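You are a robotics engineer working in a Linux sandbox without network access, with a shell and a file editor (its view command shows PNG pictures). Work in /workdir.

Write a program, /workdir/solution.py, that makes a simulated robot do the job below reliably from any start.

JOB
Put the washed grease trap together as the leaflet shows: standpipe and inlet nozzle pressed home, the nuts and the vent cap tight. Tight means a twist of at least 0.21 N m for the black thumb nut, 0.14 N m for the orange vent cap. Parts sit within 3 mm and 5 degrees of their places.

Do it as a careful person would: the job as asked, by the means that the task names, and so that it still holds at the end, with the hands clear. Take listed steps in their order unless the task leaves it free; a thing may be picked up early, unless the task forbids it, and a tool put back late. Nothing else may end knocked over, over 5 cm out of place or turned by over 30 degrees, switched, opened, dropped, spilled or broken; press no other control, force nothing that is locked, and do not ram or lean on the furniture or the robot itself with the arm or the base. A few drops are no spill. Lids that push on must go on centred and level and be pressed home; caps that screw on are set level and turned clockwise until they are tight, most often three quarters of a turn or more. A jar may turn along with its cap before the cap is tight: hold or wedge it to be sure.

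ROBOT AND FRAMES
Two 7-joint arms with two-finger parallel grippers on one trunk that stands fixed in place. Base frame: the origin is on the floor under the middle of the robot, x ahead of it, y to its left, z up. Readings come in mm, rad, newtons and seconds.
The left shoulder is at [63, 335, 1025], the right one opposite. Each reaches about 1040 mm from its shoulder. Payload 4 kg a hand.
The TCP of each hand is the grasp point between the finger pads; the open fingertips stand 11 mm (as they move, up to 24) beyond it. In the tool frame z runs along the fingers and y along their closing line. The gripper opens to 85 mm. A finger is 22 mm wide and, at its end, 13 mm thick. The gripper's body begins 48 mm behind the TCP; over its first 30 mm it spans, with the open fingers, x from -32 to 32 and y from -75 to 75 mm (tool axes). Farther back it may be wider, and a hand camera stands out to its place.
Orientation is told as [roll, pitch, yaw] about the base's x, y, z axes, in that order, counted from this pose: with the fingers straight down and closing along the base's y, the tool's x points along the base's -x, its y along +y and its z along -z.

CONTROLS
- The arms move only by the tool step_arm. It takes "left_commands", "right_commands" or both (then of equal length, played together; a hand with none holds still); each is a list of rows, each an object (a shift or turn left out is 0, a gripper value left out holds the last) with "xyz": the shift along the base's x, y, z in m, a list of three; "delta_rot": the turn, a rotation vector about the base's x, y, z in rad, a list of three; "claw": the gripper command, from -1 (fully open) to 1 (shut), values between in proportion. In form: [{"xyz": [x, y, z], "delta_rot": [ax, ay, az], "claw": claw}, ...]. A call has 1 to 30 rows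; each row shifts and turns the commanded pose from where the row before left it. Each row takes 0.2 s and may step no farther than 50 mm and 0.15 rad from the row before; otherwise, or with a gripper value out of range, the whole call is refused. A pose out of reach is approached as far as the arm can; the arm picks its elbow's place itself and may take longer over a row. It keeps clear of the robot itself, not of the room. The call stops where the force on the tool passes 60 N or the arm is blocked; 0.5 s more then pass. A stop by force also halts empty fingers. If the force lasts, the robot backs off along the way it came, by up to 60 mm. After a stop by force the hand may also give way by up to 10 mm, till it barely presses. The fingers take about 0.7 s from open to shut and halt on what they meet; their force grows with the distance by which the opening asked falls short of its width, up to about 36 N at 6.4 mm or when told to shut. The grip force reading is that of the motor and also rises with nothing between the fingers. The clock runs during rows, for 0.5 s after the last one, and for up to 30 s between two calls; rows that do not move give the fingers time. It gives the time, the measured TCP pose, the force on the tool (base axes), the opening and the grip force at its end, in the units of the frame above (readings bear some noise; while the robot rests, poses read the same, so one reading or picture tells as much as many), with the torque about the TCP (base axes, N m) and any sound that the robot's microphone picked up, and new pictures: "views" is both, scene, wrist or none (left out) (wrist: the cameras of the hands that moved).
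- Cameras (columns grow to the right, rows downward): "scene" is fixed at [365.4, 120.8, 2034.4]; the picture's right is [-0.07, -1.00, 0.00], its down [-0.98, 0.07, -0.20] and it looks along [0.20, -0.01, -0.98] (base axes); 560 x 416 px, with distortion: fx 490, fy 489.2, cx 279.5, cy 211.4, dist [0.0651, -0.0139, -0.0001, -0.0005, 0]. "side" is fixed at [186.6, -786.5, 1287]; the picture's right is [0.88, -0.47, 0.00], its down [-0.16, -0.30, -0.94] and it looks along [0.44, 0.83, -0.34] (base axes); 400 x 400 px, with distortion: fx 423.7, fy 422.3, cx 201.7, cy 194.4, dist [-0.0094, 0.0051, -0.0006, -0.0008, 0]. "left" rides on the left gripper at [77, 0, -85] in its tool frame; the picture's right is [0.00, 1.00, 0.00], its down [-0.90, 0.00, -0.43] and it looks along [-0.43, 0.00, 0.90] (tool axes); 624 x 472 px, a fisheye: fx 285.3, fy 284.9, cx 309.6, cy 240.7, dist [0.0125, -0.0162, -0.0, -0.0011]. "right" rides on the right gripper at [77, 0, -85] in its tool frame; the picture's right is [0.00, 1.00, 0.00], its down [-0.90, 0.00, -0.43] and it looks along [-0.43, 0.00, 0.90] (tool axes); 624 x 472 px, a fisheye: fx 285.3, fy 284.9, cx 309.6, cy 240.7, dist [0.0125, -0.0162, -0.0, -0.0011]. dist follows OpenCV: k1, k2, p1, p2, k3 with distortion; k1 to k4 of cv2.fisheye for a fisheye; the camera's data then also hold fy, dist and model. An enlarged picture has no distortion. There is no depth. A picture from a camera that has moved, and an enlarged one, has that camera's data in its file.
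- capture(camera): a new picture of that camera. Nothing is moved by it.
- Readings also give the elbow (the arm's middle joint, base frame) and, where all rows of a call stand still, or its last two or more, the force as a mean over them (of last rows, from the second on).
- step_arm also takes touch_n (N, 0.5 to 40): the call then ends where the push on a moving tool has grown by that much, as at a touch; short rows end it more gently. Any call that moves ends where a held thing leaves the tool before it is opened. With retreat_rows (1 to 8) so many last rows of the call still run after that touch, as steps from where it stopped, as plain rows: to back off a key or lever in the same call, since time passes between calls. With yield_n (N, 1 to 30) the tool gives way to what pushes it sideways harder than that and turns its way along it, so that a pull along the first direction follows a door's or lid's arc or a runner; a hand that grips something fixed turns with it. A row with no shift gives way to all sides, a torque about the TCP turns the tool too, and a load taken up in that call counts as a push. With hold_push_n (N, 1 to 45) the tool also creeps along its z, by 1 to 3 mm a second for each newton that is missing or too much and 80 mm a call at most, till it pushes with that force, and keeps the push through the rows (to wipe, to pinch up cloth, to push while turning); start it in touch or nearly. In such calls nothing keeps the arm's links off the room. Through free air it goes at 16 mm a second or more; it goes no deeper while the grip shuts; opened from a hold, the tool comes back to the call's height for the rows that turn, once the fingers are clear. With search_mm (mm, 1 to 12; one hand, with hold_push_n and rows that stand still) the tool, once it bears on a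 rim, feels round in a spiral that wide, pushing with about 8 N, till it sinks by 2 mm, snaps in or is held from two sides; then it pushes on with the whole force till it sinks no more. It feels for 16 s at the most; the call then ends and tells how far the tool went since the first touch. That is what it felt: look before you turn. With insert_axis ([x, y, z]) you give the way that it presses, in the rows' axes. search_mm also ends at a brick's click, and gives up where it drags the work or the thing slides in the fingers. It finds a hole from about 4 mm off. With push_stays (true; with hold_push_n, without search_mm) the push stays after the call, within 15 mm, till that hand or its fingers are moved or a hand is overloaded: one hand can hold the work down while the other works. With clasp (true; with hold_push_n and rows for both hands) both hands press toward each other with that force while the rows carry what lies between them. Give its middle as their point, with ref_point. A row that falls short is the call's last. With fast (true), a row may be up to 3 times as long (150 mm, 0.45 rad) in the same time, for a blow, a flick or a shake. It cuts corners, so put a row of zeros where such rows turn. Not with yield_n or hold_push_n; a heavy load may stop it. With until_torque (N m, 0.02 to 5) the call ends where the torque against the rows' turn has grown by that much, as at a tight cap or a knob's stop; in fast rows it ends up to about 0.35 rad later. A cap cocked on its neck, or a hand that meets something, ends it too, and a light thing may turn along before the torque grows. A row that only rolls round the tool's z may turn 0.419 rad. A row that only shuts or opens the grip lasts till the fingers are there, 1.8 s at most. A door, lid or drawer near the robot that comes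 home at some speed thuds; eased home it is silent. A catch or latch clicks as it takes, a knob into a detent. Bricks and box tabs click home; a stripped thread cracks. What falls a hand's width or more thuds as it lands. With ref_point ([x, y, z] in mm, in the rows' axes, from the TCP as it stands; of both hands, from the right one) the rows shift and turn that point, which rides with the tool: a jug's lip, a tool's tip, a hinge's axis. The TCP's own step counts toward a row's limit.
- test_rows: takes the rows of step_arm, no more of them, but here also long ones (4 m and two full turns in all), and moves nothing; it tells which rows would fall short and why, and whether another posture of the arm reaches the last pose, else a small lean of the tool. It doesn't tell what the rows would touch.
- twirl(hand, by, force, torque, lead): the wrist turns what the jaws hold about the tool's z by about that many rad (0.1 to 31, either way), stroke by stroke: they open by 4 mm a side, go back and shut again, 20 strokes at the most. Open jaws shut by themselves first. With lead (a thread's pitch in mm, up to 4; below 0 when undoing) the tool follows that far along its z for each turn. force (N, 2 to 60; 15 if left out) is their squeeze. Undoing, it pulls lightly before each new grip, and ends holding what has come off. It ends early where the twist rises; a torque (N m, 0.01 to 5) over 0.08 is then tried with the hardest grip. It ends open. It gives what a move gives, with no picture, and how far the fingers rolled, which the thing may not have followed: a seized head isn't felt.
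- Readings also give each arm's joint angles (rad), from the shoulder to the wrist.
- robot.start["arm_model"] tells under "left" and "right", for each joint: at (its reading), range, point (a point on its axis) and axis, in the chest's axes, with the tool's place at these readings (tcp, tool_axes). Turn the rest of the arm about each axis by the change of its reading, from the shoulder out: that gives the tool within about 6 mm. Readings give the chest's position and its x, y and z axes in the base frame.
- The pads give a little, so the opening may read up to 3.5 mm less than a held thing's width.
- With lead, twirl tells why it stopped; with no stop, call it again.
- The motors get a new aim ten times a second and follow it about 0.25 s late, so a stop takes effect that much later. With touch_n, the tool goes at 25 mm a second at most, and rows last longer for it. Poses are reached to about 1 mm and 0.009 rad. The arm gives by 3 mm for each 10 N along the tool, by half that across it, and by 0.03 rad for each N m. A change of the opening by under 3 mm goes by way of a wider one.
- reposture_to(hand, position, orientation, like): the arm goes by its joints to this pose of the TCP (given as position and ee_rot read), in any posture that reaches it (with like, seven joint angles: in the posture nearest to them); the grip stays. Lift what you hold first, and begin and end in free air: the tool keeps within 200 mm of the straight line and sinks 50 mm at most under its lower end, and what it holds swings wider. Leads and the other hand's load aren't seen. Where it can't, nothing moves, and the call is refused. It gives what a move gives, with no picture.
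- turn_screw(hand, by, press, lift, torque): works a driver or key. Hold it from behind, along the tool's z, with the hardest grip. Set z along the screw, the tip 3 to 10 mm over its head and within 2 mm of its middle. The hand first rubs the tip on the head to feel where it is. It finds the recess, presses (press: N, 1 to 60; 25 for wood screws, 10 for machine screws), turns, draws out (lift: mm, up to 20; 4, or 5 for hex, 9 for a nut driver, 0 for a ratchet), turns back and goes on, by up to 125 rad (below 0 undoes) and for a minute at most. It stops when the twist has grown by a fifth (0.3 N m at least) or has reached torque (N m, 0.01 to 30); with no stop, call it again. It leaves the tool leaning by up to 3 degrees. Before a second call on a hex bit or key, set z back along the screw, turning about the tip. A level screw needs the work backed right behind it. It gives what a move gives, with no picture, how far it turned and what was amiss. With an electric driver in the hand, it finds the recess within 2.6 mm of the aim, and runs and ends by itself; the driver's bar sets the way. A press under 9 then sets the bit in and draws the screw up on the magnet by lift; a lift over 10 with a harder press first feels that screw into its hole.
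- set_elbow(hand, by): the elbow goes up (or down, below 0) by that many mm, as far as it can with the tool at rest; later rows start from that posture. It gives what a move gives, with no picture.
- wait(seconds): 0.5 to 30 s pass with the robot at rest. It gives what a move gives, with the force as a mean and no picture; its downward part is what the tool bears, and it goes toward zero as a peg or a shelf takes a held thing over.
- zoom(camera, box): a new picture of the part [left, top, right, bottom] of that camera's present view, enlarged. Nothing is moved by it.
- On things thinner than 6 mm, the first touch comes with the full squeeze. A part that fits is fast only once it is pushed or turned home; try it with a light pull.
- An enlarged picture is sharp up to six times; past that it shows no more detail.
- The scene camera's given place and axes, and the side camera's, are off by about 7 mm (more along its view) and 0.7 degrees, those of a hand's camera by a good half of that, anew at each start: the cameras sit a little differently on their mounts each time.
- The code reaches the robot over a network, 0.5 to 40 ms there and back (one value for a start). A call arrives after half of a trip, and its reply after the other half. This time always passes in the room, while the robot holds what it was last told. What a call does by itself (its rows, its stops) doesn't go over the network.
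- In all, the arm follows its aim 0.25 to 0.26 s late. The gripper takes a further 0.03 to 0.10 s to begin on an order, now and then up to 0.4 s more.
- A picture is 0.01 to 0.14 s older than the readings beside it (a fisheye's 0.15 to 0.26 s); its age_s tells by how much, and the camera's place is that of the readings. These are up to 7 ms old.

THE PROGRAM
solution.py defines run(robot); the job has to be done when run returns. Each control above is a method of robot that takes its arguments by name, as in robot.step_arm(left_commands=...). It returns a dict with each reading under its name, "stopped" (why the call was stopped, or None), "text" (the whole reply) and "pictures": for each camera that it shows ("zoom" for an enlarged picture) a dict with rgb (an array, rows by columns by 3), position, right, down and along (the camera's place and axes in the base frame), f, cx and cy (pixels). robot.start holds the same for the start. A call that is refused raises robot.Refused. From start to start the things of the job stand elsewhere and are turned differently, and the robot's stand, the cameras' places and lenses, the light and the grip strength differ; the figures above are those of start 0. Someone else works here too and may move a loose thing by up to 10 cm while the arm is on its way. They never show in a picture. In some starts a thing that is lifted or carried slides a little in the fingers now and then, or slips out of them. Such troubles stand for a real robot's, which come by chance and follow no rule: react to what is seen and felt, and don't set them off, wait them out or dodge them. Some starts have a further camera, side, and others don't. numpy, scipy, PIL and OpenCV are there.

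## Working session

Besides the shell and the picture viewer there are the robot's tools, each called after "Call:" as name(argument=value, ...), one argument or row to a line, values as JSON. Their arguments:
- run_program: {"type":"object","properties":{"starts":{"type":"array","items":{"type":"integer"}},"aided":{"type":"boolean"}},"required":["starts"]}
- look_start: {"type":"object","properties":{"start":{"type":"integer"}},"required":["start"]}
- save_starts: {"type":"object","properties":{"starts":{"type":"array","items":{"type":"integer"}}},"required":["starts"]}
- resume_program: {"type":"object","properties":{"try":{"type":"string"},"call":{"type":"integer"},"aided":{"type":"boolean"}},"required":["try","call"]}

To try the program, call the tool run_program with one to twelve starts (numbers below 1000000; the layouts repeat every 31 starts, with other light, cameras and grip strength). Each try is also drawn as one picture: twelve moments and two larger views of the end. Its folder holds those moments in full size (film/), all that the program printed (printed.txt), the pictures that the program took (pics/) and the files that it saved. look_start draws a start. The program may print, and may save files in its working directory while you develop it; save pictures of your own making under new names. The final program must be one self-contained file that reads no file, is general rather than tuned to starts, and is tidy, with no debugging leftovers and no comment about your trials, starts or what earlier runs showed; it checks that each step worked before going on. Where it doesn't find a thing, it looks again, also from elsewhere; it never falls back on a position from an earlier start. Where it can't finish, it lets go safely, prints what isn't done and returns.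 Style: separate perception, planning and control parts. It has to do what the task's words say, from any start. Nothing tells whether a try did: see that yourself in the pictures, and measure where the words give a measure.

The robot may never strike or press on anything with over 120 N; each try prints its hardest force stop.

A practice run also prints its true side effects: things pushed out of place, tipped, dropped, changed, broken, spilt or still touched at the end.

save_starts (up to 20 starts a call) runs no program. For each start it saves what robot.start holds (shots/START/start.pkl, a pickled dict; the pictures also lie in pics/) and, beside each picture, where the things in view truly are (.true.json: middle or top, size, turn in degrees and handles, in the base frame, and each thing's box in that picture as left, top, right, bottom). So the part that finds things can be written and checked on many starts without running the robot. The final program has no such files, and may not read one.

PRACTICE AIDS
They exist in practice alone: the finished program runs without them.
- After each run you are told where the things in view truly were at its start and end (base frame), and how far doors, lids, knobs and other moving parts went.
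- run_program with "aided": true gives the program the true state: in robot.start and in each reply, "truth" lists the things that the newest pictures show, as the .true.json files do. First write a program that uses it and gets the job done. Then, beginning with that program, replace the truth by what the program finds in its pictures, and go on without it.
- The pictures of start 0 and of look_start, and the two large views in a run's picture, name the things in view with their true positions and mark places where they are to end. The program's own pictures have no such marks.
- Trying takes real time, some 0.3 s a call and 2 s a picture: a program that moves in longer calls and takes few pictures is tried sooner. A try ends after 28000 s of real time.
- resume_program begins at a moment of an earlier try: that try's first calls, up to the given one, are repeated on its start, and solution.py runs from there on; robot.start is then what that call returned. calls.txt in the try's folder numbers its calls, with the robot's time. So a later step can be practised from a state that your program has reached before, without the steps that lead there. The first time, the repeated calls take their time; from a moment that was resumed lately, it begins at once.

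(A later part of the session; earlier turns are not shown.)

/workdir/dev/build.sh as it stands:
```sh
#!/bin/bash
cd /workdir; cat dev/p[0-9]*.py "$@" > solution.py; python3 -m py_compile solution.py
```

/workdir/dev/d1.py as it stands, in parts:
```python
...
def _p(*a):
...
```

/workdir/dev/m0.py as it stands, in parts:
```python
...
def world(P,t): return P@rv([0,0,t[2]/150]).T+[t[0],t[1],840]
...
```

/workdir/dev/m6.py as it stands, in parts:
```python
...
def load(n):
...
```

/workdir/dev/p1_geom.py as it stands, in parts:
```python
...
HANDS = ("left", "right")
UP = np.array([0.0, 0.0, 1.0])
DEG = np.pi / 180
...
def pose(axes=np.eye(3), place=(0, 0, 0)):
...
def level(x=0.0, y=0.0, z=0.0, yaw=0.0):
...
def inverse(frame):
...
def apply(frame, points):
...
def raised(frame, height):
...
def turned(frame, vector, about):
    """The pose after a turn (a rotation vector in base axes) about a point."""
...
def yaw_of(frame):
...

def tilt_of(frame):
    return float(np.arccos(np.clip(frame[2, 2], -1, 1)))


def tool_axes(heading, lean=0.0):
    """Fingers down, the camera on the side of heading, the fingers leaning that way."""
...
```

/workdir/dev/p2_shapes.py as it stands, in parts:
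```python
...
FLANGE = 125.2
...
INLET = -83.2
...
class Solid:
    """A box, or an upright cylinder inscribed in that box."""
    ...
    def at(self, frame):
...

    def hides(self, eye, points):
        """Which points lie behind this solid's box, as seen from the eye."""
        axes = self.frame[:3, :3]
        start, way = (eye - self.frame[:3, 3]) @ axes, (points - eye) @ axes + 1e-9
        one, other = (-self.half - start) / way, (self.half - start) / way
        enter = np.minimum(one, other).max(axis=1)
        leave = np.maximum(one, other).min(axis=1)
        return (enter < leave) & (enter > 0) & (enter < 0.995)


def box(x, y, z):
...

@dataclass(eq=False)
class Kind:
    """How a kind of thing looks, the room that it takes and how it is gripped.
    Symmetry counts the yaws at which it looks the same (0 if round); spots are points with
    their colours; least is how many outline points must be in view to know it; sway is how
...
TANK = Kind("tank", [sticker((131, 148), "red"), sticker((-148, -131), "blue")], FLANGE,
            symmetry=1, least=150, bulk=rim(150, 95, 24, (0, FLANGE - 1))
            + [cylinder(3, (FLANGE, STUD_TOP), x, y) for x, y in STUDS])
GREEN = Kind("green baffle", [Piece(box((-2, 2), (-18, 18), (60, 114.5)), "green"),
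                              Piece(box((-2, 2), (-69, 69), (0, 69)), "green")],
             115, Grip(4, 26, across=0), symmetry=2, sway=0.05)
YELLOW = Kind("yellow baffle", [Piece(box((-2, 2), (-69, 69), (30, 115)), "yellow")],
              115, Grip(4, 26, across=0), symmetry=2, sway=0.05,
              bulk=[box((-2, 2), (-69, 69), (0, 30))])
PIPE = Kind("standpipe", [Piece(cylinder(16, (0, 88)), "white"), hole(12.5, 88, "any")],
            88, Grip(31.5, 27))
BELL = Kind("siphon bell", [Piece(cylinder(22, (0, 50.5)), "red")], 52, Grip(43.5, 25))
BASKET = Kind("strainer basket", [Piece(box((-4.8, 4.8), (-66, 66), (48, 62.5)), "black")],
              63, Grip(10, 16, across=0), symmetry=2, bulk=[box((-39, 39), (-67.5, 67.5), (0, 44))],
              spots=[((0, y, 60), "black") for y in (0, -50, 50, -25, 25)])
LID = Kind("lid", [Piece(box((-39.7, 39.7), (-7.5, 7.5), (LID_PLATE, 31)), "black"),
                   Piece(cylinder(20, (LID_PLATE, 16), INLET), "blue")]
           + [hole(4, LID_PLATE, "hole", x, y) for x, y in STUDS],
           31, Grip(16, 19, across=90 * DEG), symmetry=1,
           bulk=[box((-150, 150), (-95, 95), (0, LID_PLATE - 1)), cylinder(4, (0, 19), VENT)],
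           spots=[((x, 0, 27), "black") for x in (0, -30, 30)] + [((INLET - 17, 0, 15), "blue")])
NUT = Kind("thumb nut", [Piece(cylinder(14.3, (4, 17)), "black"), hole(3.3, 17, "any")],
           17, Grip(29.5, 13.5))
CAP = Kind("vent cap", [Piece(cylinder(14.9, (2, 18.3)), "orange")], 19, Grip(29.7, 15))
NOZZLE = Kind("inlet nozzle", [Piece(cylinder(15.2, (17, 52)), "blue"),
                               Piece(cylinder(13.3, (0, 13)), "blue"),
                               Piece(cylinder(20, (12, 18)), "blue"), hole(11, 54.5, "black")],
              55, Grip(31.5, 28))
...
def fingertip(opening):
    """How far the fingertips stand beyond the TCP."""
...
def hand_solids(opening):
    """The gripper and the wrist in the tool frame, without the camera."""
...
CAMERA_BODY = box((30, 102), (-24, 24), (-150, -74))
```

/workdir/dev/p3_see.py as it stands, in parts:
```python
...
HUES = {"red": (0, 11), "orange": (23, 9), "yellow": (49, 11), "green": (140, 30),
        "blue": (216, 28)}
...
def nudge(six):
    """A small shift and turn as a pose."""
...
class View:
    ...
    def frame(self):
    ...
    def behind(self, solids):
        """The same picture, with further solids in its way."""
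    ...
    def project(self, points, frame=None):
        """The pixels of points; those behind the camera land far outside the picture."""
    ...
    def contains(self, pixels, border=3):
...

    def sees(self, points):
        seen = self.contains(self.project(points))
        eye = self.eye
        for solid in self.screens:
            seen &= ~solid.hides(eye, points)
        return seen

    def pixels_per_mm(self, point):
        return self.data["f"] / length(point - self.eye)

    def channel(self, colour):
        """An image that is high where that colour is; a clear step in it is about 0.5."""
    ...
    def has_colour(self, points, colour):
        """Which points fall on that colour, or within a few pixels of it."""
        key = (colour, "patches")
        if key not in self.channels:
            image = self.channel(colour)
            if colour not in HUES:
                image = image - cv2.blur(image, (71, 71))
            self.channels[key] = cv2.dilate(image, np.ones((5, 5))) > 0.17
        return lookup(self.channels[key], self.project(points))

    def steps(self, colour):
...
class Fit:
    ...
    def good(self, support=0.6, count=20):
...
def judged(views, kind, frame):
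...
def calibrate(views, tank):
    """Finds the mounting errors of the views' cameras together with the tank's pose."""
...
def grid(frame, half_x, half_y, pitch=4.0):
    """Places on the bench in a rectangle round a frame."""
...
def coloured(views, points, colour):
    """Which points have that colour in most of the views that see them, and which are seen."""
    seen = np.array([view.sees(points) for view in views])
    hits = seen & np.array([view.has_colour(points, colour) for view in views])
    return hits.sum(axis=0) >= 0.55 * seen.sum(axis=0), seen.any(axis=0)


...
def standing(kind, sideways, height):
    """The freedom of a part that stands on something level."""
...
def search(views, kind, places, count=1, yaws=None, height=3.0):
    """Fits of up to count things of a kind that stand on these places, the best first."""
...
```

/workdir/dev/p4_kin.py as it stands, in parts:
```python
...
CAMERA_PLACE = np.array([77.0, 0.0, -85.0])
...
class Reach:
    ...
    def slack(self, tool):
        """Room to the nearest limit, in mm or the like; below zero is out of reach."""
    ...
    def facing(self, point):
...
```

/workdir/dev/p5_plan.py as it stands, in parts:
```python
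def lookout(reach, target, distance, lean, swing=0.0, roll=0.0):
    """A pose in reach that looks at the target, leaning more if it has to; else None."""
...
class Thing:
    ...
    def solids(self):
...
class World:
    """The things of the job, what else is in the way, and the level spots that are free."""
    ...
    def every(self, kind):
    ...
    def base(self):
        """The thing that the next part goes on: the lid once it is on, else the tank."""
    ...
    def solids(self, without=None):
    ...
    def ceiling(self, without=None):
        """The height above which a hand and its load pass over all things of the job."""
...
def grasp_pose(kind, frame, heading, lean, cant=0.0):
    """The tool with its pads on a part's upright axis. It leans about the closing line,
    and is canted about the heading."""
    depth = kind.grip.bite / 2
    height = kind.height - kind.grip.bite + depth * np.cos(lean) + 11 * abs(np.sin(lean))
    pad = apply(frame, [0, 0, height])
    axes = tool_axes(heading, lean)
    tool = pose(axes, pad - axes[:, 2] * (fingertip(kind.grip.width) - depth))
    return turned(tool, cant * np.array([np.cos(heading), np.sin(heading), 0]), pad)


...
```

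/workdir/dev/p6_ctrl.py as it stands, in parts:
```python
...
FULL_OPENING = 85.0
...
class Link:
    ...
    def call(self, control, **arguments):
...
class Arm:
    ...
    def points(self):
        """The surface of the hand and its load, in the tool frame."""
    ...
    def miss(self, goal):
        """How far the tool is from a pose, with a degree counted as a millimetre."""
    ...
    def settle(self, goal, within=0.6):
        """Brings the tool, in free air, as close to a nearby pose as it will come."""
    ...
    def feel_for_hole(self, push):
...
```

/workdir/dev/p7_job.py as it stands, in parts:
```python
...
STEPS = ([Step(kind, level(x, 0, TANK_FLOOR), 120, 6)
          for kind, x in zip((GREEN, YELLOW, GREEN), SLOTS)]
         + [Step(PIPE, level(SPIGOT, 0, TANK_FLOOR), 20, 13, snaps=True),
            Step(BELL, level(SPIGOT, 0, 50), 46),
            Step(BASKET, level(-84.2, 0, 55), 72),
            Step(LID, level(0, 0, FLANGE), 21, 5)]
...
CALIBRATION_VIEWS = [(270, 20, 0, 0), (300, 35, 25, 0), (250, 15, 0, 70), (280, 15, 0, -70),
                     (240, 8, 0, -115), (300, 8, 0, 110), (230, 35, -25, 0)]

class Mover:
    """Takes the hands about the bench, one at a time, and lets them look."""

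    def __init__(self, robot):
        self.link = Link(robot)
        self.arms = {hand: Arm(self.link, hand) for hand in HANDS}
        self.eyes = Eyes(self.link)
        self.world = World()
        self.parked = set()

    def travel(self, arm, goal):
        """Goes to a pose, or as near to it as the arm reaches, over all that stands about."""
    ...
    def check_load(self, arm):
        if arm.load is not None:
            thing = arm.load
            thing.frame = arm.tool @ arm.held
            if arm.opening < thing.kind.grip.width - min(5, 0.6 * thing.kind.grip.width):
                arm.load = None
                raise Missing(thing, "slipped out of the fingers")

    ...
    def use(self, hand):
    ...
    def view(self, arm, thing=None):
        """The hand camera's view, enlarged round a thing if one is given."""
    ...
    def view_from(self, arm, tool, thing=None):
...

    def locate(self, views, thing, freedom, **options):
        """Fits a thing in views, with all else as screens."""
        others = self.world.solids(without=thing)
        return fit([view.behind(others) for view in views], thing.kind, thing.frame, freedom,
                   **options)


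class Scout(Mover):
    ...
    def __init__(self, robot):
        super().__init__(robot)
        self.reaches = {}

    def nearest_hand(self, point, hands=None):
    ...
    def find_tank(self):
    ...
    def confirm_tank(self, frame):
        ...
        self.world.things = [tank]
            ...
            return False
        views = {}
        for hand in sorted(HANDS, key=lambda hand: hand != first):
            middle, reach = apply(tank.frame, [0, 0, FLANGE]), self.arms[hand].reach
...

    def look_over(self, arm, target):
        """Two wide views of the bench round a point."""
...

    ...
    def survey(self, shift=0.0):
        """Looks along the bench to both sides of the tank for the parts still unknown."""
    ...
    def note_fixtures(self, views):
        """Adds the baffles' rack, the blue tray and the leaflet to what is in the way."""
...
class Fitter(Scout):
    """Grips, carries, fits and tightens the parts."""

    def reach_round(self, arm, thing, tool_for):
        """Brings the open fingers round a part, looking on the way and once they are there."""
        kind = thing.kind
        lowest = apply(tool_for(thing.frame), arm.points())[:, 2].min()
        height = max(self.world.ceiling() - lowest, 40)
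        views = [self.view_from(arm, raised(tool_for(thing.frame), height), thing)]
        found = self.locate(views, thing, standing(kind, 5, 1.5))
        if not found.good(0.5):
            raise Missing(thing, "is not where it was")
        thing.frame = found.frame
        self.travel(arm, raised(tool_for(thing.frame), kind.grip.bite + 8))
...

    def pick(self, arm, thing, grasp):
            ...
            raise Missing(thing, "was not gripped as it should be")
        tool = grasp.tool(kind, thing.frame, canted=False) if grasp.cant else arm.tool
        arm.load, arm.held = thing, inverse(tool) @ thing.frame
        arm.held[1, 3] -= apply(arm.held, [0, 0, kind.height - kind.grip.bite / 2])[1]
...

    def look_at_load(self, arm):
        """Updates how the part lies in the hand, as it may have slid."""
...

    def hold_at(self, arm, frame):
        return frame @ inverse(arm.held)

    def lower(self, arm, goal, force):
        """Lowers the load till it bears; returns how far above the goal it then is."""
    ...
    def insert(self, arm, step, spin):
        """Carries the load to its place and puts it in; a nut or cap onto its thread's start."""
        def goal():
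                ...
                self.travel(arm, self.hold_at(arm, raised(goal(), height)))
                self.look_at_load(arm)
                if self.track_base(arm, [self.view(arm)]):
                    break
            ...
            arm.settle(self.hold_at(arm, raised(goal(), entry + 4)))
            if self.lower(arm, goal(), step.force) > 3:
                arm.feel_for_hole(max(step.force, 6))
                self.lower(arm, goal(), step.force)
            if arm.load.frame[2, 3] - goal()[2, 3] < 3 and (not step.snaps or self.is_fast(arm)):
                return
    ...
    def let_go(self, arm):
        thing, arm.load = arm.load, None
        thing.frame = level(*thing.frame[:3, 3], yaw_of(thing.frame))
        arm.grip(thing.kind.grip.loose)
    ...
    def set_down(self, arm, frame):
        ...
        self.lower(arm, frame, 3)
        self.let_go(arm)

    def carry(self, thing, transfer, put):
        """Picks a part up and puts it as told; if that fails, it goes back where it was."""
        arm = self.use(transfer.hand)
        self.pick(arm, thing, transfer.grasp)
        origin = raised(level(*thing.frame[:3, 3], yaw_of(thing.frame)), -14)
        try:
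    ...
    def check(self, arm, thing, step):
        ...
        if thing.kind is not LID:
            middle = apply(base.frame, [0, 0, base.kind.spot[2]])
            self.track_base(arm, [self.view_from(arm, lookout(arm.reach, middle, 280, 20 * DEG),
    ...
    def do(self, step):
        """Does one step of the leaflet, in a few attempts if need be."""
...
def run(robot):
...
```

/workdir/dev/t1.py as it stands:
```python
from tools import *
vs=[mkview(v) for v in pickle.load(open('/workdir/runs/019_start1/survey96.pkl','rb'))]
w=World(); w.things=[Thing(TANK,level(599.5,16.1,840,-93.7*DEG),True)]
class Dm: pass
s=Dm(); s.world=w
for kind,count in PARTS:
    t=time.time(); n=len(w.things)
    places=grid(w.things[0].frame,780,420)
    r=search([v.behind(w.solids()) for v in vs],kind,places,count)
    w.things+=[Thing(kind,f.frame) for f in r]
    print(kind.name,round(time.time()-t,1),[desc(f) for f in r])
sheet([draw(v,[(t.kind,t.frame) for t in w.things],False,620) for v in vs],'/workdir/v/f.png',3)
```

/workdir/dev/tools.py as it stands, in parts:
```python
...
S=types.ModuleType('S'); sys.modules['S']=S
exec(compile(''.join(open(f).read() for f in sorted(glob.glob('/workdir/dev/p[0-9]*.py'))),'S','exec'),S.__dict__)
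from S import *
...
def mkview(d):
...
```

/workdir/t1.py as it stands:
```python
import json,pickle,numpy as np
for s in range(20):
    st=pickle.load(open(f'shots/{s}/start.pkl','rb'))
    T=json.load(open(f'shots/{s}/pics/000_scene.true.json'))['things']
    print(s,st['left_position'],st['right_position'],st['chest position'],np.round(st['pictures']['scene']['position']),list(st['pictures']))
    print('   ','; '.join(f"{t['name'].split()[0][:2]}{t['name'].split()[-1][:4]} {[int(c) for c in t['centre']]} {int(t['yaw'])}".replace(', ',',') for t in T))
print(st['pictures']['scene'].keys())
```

View /workdir/v/f.png

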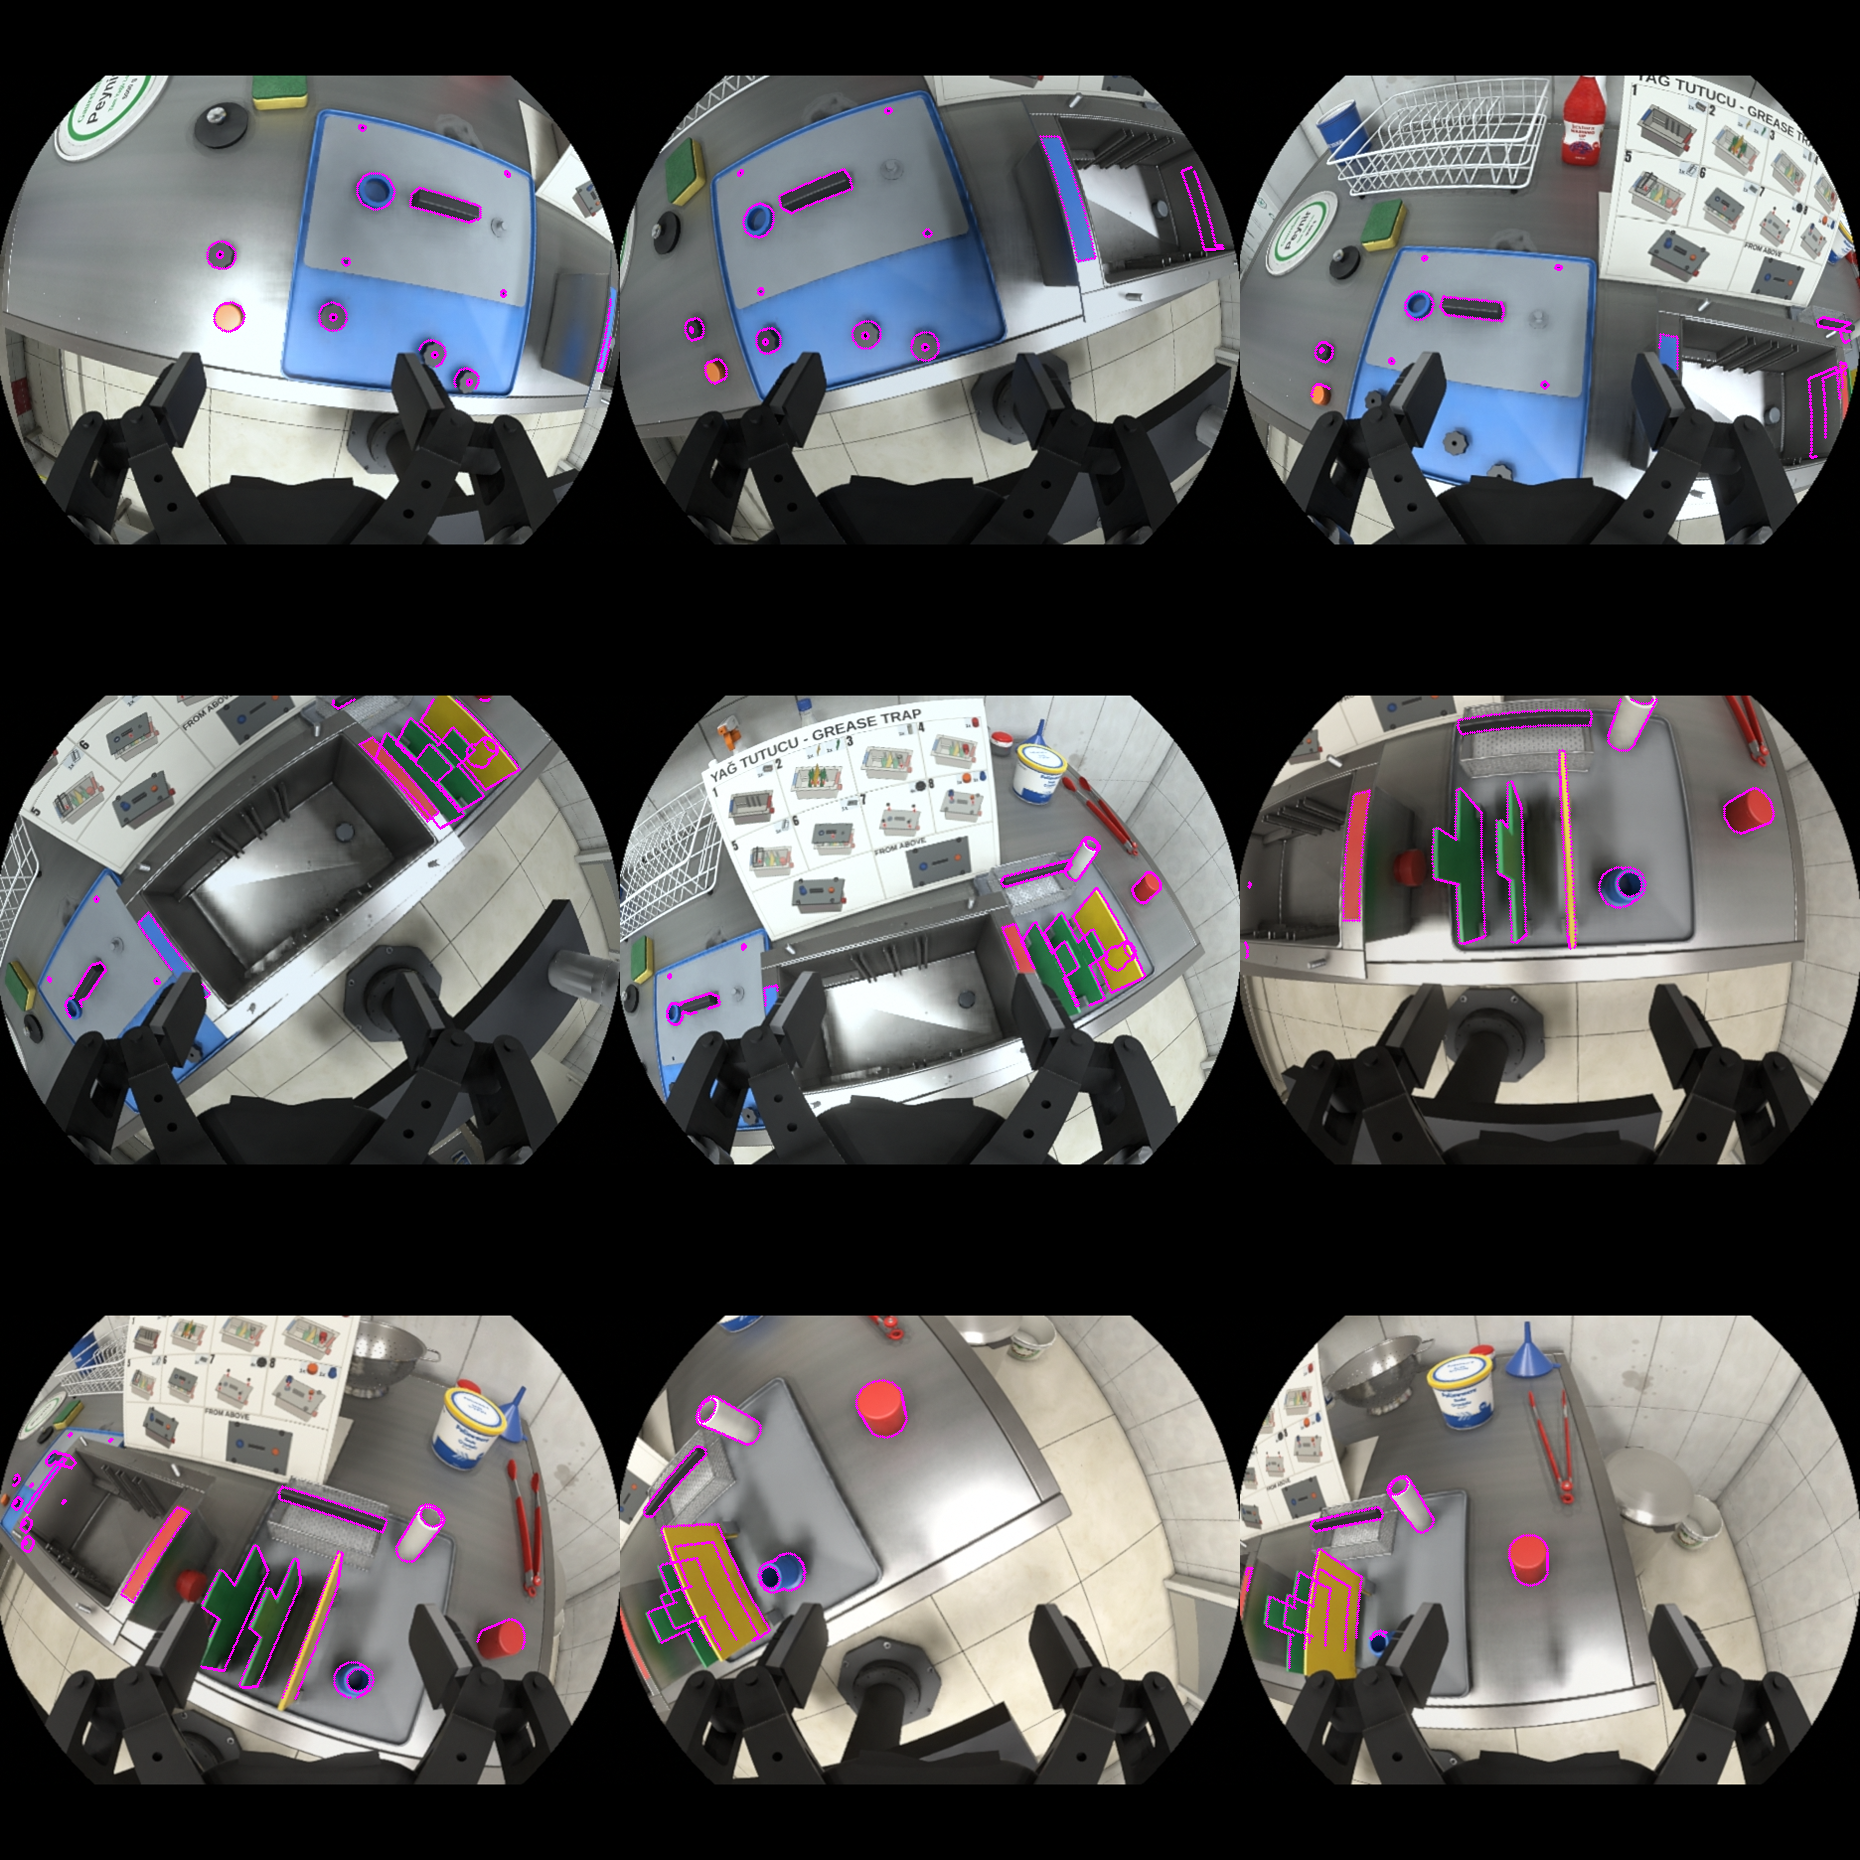

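```bash
cd /workdir/dev; cat > t2.py <<'EOF'
from tools import *
import cProfile,pstats
vs=[mkview(v) for v in pickle.load(open('/workdir/runs/019_start1/survey96.pkl','rb'))]
w=World(); w.things=[Thing(TANK,level(599.5,16.1,840,-93.7*DEG),True)]
places=grid(w.things[0].frame,780,420)
cProfile.run("search([v.behind(w.solids()) for v in vs],BASKET,places,1)",'/tmp/p')
pstats.Stats('/tmp/p').sort_stats('cumtime').print_stats(16)
EOF
python3 t2.py | tail -25; uptime; ps aux --sort=-%cpu | head -4
```

```text
         3795589 function calls (3795310 primitive calls) in 35.667 seconds

   Ordered by: cumulative time
   List reduced from 333 to 16 due to restriction <16>

   ncalls  tottime  percall  cumtime  percall filename:lineno(function)
        1    0.000    0.000   35.669   35.669 {built-in method builtins.exec}
        1    0.000    0.000   35.669   35.669 <string>:1(<module>)
        1    0.002    0.002   35.668   35.668 S:705(search)
        1    0.118    0.118   34.209   34.209 S:670(likely_poses)
     5822    0.314    0.000   23.771    0.004 S:410(sees)
   104796    6.565    0.000   21.538    0.000 S:170(hides)
      121    0.010    0.000   20.260    0.167 S:663(coloured)
   264799   15.371    0.000   15.371    0.000 {method 'reduce' of 'numpy.ufunc' objects}
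     1546    0.378    0.000   10.789    0.007 S:644(outline_scores)
     4733    0.510    0.000    8.995    0.002 S:473(outline)
   105037    0.099    0.000    7.903    0.000 {method 'max' of 'numpy.ndarray' objects}
    43950    2.607    0.000    7.406    0.000 S:384(project)
   104796    0.089    0.000    7.224    0.000 {method 'min' of 'numpy.ndarray' objects}
    63854    0.356    0.000    4.314    0.000 S:370(frame)


 10:28:55 up  2:19,  0 users,  load average: 0.90, 0.59, 0.43
USER       PID %CPU %MEM    VSZ   RSS TTY      STAT START   TIME COMMAND
root      2790  0.2  0.0      0     0 ?        I    10:24   0:00 [kdamond.0]
root         1  0.1  0.2  61908 11220 ?        S<Ll 08:09   0:12 /process_api --firecracker-init --addr 0.0.0.0:2024 --max-ws-buffer-size 32768 --block-local-connections --log-vsock-port 5002 --control-vsock-port 5001 --listen-vsock-port 2024 --tcp-readiness-only --auth-required
```

```bash
cd /workdir; cat > dev/ed.py <<'EOF'
def sub(f,a,b,n=1):
    f=f if '/' in f else [g for g in __import__('glob').glob('/workdir/dev/'+f+'_*.py')][0]
    s=open(f).read(); assert a in s,(f,a); open(f,'w').write(s.replace(a,b,n))
def rep(f,start,end,new):
    f=f if '/' in f else [g for g in __import__('glob').glob('/workdir/dev/'+f+'_*.py')][0]
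    s=open(f).read(); i=s.index(start); j=s.index(end,i+1) if end else len(s); open(f,'w').write(s[:i]+new+s[j:])
EOF
cd dev; python3 - <<'EOF'
from ed import *
rep('p2','    def hides(','\n\ndef box','''    def hides(self, eye, ways):
        """Which of the ways from the eye (one in each column) pass through this solid's box."""
        axes = self.frame[:3, :3]
        start, ways = (eye - self.frame[:3, 3]) @ axes, axes.T @ ways + 1e-9
        one, other = (-self.half - start)[:, None] / ways, (self.half - start)[:, None] / ways
        enter = np.minimum(one, other).max(axis=0)
        leave = np.maximum(one, other).min(axis=0)
        return (enter < leave) & (enter > 0) & (enter < 0.995)
''')
rep('p3','    def sees(','    def pixels_per_mm','''    def sees(self, points):
        seen = self.contains(self.project(points))
        eye = self.eye
        ways = np.ascontiguousarray((points[seen] - eye).T)
        hidden = np.zeros(ways.shape[1], bool)
        for solid in self.screens if seen.any() else []:
            hidden |= solid.hides(eye, ways)
        seen[seen] = ~hidden
        return seen

''')
sub('p3','''    return hits.sum(axis=0) >= 0.55 * seen.sum(axis=0), seen.any(axis=0)''','''    return hits.sum(axis=0) >= 0.6 * seen.sum(axis=0), seen.any(axis=0)''')
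sub('p3','''            image = self.channel(colour)
            if colour not in HUES:
                image = image - cv2.blur(image, (71, 71))
''','''            image = self.channel(colour)
            if colour not in HUES:
                image = image - cv2.blur(image, (71, 71))
            if colour == "black":
                image = image * (self.rgb.max(axis=2) > 2)
''')
EOF
python3 t1.py
```

```text
lid 42.8 ['[711.18 364.97 843.71] yaw -90.16 tilt 0.00 sup 0.93 n 815']
yellow baffle 6.5 ['[ 582.83 -285.98  844.98] yaw 89.96 tilt 2.81 sup 0.86 n 586']
green baffle 10.7 ['[ 582.93 -238.98  842.99] yaw 89.63 tilt 1.59 sup 0.76 n 478', '[ 583.32 -193.84  840.08] yaw 89.82 tilt 2.41 sup 0.72 n 625']
strainer basket 17.1 ['[ 733.58 -250.46  842.71] yaw -0.45 tilt 0.00 sup 0.82 n 496']
standpipe 5.4 ['[ 742.47 -361.41  844.75] yaw 0.00 tilt 0.00 sup 0.84 n 519']
siphon bell 2.0 ['[ 653.8  -513.43  840.  ] yaw 0.00 tilt 0.00 sup 0.97 n 337']
inlet nozzle 2.8 ['[ 558.94 -337.48  844.08] yaw 0.00 tilt 0.00 sup 0.92 n 307']
vent cap 1.1 ['[551.45 587.46 840.5 ] yaw 0.00 tilt 0.00 sup 0.98 n 123']
thumb nut 4.8 ['[616.96 604.46 842.09] yaw 0.00 tilt 0.00 sup 0.98 n 186', '[567.51 476.59 843.96] yaw 0.00 tilt 0.00 sup 0.98 n 124', '[541.09 354.6  842.98] yaw 0.00 tilt 0.00 sup 0.95 n 108', '[511.56 297.33 843.77] yaw 0.00 tilt 0.00 sup 0.92 n 109']
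```

```bash
cd /workdir/dev; python3 - <<'EOF'
from ed import *
sub('p2','''spots=[((x, 0, 27), "black") for x in (0, -30, 30)] + [((INLET - 17, 0, 15), "blue")])''','''spots=[((INLET - 17, 0, 15), "blue")] + [((x, 0, 27), "black") for x in (0, -30, 30)])''')
sub('p3','''            if colour == "black":
                image = image * (self.rgb.max(axis=2) > 2)
''','')
sub('p5','''

@dataclass(eq=False)
class Thing''','''

def side_lookout(reach, target):
    """A pose from which a hand, on its own side, watches what the other holds at the target."""
    for distance, swing in itertools.product((400, 480, 560, 680), np.arange(40, -1, -10) * DEG):
        heading = reach.facing(target) - reach.side * swing
        eye = target - distance * tool_axes(heading, 55 * DEG)[:, 2]
        axes = tool_axes(heading, 58 * DEG)
        tool = pose(axes, eye - axes @ CAMERA_PLACE)
        if reach.slack(tool) > 20:
            return tool
    return None


@dataclass(eq=False)
class Thing''')
sub('p5','''    pad = apply(frame, [0, 0, height])
''','''    pad = frame[:3, 3] + UP * height
''')
sub('p1','''def tilt_of(frame):''','''def upright(frame):
    return level(*frame[:3, 3], yaw_of(frame))


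def tilt_of(frame):''')
# job
sub('p7','''    def locate(self''','''    def side_view(self, hand, thing):
        """This hand's view from the side of a thing that is at or over the tank; None if none."""
        arm = self.arms[hand]
        tool = side_lookout(arm.reach, apply(self.world.every(TANK)[0].frame, [0, 0, 190]))
        if tool is None:
            return None
        self.parked.discard(hand)
        if arm.miss(tool) > 20:
            arm.grip(FULL_OPENING)
            self.travel(arm, tool)
        return self.view(arm, thing)

    def locate(self''')
rep('p7','''        views = {}
        for hand in sorted(HANDS''','''    def look_over''','''        views, near = {}, []
        for hand in sorted(HANDS, key=lambda hand: hand != first):
            middle, arm = apply(tank.frame, [0, 0, FLANGE]), self.use(hand)
            tools = [lookout(arm.reach, middle, distance, *np.array(angles) * DEG)
                     for distance, *angles in CALIBRATION_VIEWS]
            tools = [tool for tool in tools if tool is not None]
            near += [hand] * (len(tools) >= 5)
            views[hand] = [self.view_from(arm, tool, tank) for tool in tools if hand in near]
            views[hand] += [view for view in [self.side_view(hand, tank)] if view is not None]
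        found = calibrate(sum(views.values(), []), tank.frame)
        tank.frame = found.frame
        self.gauged = [hand for hand in HANDS if judged(views[hand], TANK, found.frame).good(0.6)]
        self.reaches = {hand: self.arms[hand].reach for hand in near if hand in self.gauged}
        return bool(self.reaches)

''')
sub('p7','''        self.reaches = {}
''','''        self.gauged = []
        self.reaches = {}
''')
sub('p7','''        tool = grasp.tool(kind, thing.frame, canted=False) if grasp.cant else arm.tool
''','''        thing.frame = upright(thing.frame)
        tool = grasp.tool(kind, thing.frame, canted=False) if grasp.cant else arm.tool
''')
rep('p7','''        kind = thing.kind
        lowest = ''','''        found = self.locate(views, thing, standing(kind, 5, 1.5))''','''        kind = thing.kind
        lowest = apply(tool_for(thing.frame), arm.points())[:, 2].min()
        height = max(self.world.ceiling() - lowest, 40)
        tools = [raised(tool_for(thing.frame), height)]
        if kind.sway:
            tools.insert(0, self.face_view(arm, thing))
        views = [self.view_from(arm, tool, thing) for tool in tools if tool is not None]
''')
sub('p7','''    def reach_round(self''','''    def face_view(self, arm, thing):
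        """A pose that looks at the face of a baffle, where least stands before it."""
        top = apply(thing.frame, [0, 0, 90])
        tools = [lookout(arm.reach, top, 240, 50 * DEG, swing * DEG) for swing in range(-60, 61, 15)]
        tools = [tool for tool in tools if tool is not None]
        return max(tools, default=None,
                   key=lambda tool: abs((apply(tool, CAMERA_PLACE) - top) @ thing.frame[:3, 0]))

    def reach_round(self''')
rep('p7','''    def look_at_load''','''    def hold_at''','''    def look_at_load(self, arm, from_side=True):
        """Updates how the part lies in the hand, as it may have slid or turned."""
        thing, grip = arm.load, arm.load.kind.grip
        self.check_load(arm)
        views = [self.view(arm, thing)]
        other = HANDS[arm.hand == "left"]
        if from_side and other in self.gauged:
            hand = [solid.at(arm.tool) for solid in hand_solids(arm.opening) + [CAMERA_BODY]]
            views.append(self.side_view(other, thing).behind(hand))
        pads = arm.tool @ level(z=fingertip(grip.width) - grip.bite / 2)
        expected, best = thing.frame, None
        for slide, pitch in SLIPS:
            thing.frame = pads @ nudge([0, 0, slide, 0, pitch * DEG, 0]) @ inverse(pads) @ expected
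            found = self.locate(views, thing, [2.5, 0.5, 2.5, 0.004, 0.05, 0.008], pivot=pads)
            best = found if best is None or found.support > best.support + 0.05 else best
            if best.good(0.8, 0) or not best.count:
                break
        thing.frame = best.frame if best.good(0.5) else expected
        arm.held = inverse(arm.tool) @ thing.frame

''')
sub('p7','''

class Mover:''','''
SLIPS = [(0, 0), (0, 10), (0, -10), (9, 0), (0, 22), (0, -22), (9, 12), (9, -12)]


class Mover:''')
rep('p7','''            if self.lower(arm, goal(), step.force) > 3:''','''            if arm.load.frame[2, 3] - goal()[2, 3] < 3 and''','''            if entry > 30 and self.lower(arm, raised(goal(), entry - 14), 2.5) > 0.5:
                continue
            if self.lower(arm, goal(), step.force) > 3:
                arm.feel_for_hole(max(step.force, 6))
                self.lower(arm, goal(), step.force)
''')
sub('p7',"thing.frame = level(*thing.frame[:3, 3], yaw_of(thing.frame))","thing.frame = upright(thing.frame)")
sub('p7',"origin = raised(level(*thing.frame[:3, 3], yaw_of(thing.frame)), -14)","origin = raised(upright(thing.frame), -14)")
sub('p7','''        self.look_at_load(arm)
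        arm.settle(self.hold_at(arm, raised(frame, 34)))''','''        self.look_at_load(arm, from_side=False)
        arm.settle(self.hold_at(arm, raised(frame, 34)))''')
sub('p7','''        self.let_go(arm)
        return arm

    def screw''','''        self.let_go(arm)
        return self.use(arm.hand)

    def screw''')
sub('p7','''        arm = self.use(transfer.hand)
        self.pick(arm, thing, transfer.grasp)''','''        arm = self.use(transfer.hand)
        self.pick(arm, thing, transfer.grasp)''')
sub('p7','''            if arm.load is not None:
                self.set_down(arm, origin)''','''            if arm.load is not None:
                self.set_down(self.use(arm.hand), origin)''')
sub('p7',"middle = apply(base.frame, [0, 0, base.kind.spot[2]])","middle = apply(base.frame, [0, 0, base.kind.spot[2]])")
EOF
cat >> d1.py <<'EOF'

def _dump(f,i):
    w=f.world
    st=dict(things=[(t.kind.name,t.frame,t.fitted) for t in w.things],fix=[(s.frame,s.half,s.round) for s in w.fixtures],spots=w.free_spots,
        cams={n:c.error for n,c in f.eyes.cameras.items()},reaches=list(f.reaches),gauged=f.gauged,aims={h:a.aim for h,a in f.arms.items()},parked=f.parked,start=dict(_START[0]),call=f.link.n,step=i)
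    pickle.dump(st,open(f'state{i:02d}.pkl','wb')); _p(f'===== STEP {i} {STEPS[i].kind.name if i<len(STEPS) else "end"} at call {f.link.n}')
_START=[None]
_do=Fitter.do
def _do2(self,step):
    _dump(self,[s is step for s in STEPS].index(True)); return _do(self,step)
Fitter.do=_do2
_run=run
RESUME=None; LAST=13
def run(robot):
    global STEPS_TODO
    if RESUME is None:
        _START[0]=robot.start
        if LAST==13: return _run(robot)
        f=Fitter(robot); f.find_tank(); f.note_fixtures(f.survey()); first=0
    else:
        import glob,types
        st=pickle.load(open(glob.glob(f'/workdir/runs/{RESUME[0]:03d}_*/state{RESUME[1]:02d}.pkl')[0],'rb'))
        _START[0]=st['start']
        f=Fitter(types.SimpleNamespace(start=st['start'])); f.link.robot=robot; f.link.latest=robot.start; f.link.n=st['call']; _L[0]=f.link
        K={k.name:k for k in (TANK,GREEN,YELLOW,PIPE,BELL,BASKET,LID,NUT,CAP,NOZZLE)}
        w=f.world; w.things=[Thing(K[n],F,b) for n,F,b in st['things']]; w.fixtures=[Solid(*s) for s in st['fix']]; w.free_spots=st['spots']
        for n,e in st['cams'].items(): f.eyes.cameras[n].error=e
        f.reaches={h:f.arms[h].reach for h in st['reaches']}; f.gauged=st['gauged']; f.parked=st['parked']
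        for h,a in st['aims'].items(): f.arms[h].aim=a
        if 'left_position' not in robot.start: f.link.call('wait',seconds=0.5)
        first=RESUME[1]
    for step in STEPS[first:LAST]: f.do(step)
    _dump(f,LAST)
EOF
cat > b.sh <<'EOF'
#!/bin/bash
# b.sh [RESUME] [LAST]
echo "RESUME=${1:-None}; LAST=${2:-13}" > /tmp/opt.py; /workdir/dev/build.sh /workdir/dev/d1.py /tmp/opt.py $3
EOF
chmod +x b.sh; ./b.sh None 4; python3 t1.py | head -1
```

```text
lid 26.3 ['[711.19 364.97 843.71] yaw -90.16 tilt 0.00 sup 0.93 n 815']
```

Call:
run_program(
  starts=[1],
  aided=true,
)

```text
start 1: the program ran to its end; ended at 666 s after 410 calls; force stops 0; side effects: none; picture: runs/020_start1/film.png
truly, at the start (base frame, mm): steel grease trap tank middle [599.0, 16.0, 912.0], turned -93.0 degrees; green baffle middle [582.0, -193.0, 901.0], turned -90.0 degrees; yellow baffle middle [582.0, -283.0, 901.0], turned -90.0 degrees; green baffle middle [582.0, -238.0, 901.0], turned -90.0 degrees; red siphon bell middle [654.0, -513.0, 866.0], turned 173.0 degrees; steel strainer basket middle [732.0, -250.0, 875.0], turned 0.0 degrees; grey trap lid middle [710.0, 365.0, 859.0], turned -90.0 degrees; white standpipe middle [741.0, -361.0, 888.0], turned -61.0 degrees; black thumb nut middle [511.0, 297.0, 852.0], turned 102.0 degrees; black thumb nut middle [540.0, 354.0, 852.0], turned -108.0 degrees; black thumb nut middle [566.0, 476.0, 852.0], turned 24.0 degrees; black thumb nut middle [615.0, 605.0, 848.0], turned 87.0 degrees; blue inlet nozzle middle [558.0, -338.0, 871.0], turned 77.0 degrees; orange vent cap middle [550.0, 587.0, 849.0], turned -168.0 degrees
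truly, at the end (base frame, mm): steel grease trap tank middle [599.0, 16.0, 912.0], turned -93.0 degrees; green baffle middle [601.0, 50.0, 904.0], turned -93.0 degrees; yellow baffle middle [599.0, 12.0, 905.0], turned -93.0 degrees; green baffle middle [596.0, -26.0, 904.0], turned -93.0 degrees; red siphon bell middle [654.0, -513.0, 866.0], turned 173.0 degrees; steel strainer basket middle [732.0, -250.0, 875.0], turned 0.0 degrees; grey trap lid middle [710.0, 365.0, 859.0], turned -90.0 degrees; white standpipe middle [594.0, -72.0, 891.0], turned 40.0 degrees; black thumb nut middle [511.0, 297.0, 852.0], turned 102.0 degrees; black thumb nut middle [540.0, 354.0, 852.0], turned -108.0 degrees; black thumb nut middle [566.0, 476.0, 852.0], turned 24.0 degrees; black thumb nut middle [615.0, 605.0, 848.0], turned 87.0 degrees; blue inlet nozzle middle [558.0, -338.0, 871.0], turned 77.0 degrees; orange vent cap middle [550.0, 587.0, 849.0], turned -168.0 degrees; grease trap leaflet middle [883.0, -10.0, 973.0], turned -90.0 degrees; grey draining tray middle [642.0, -295.0, 857.0], turned -90.0 degrees
the standpipe does not go into its place; trying again
```

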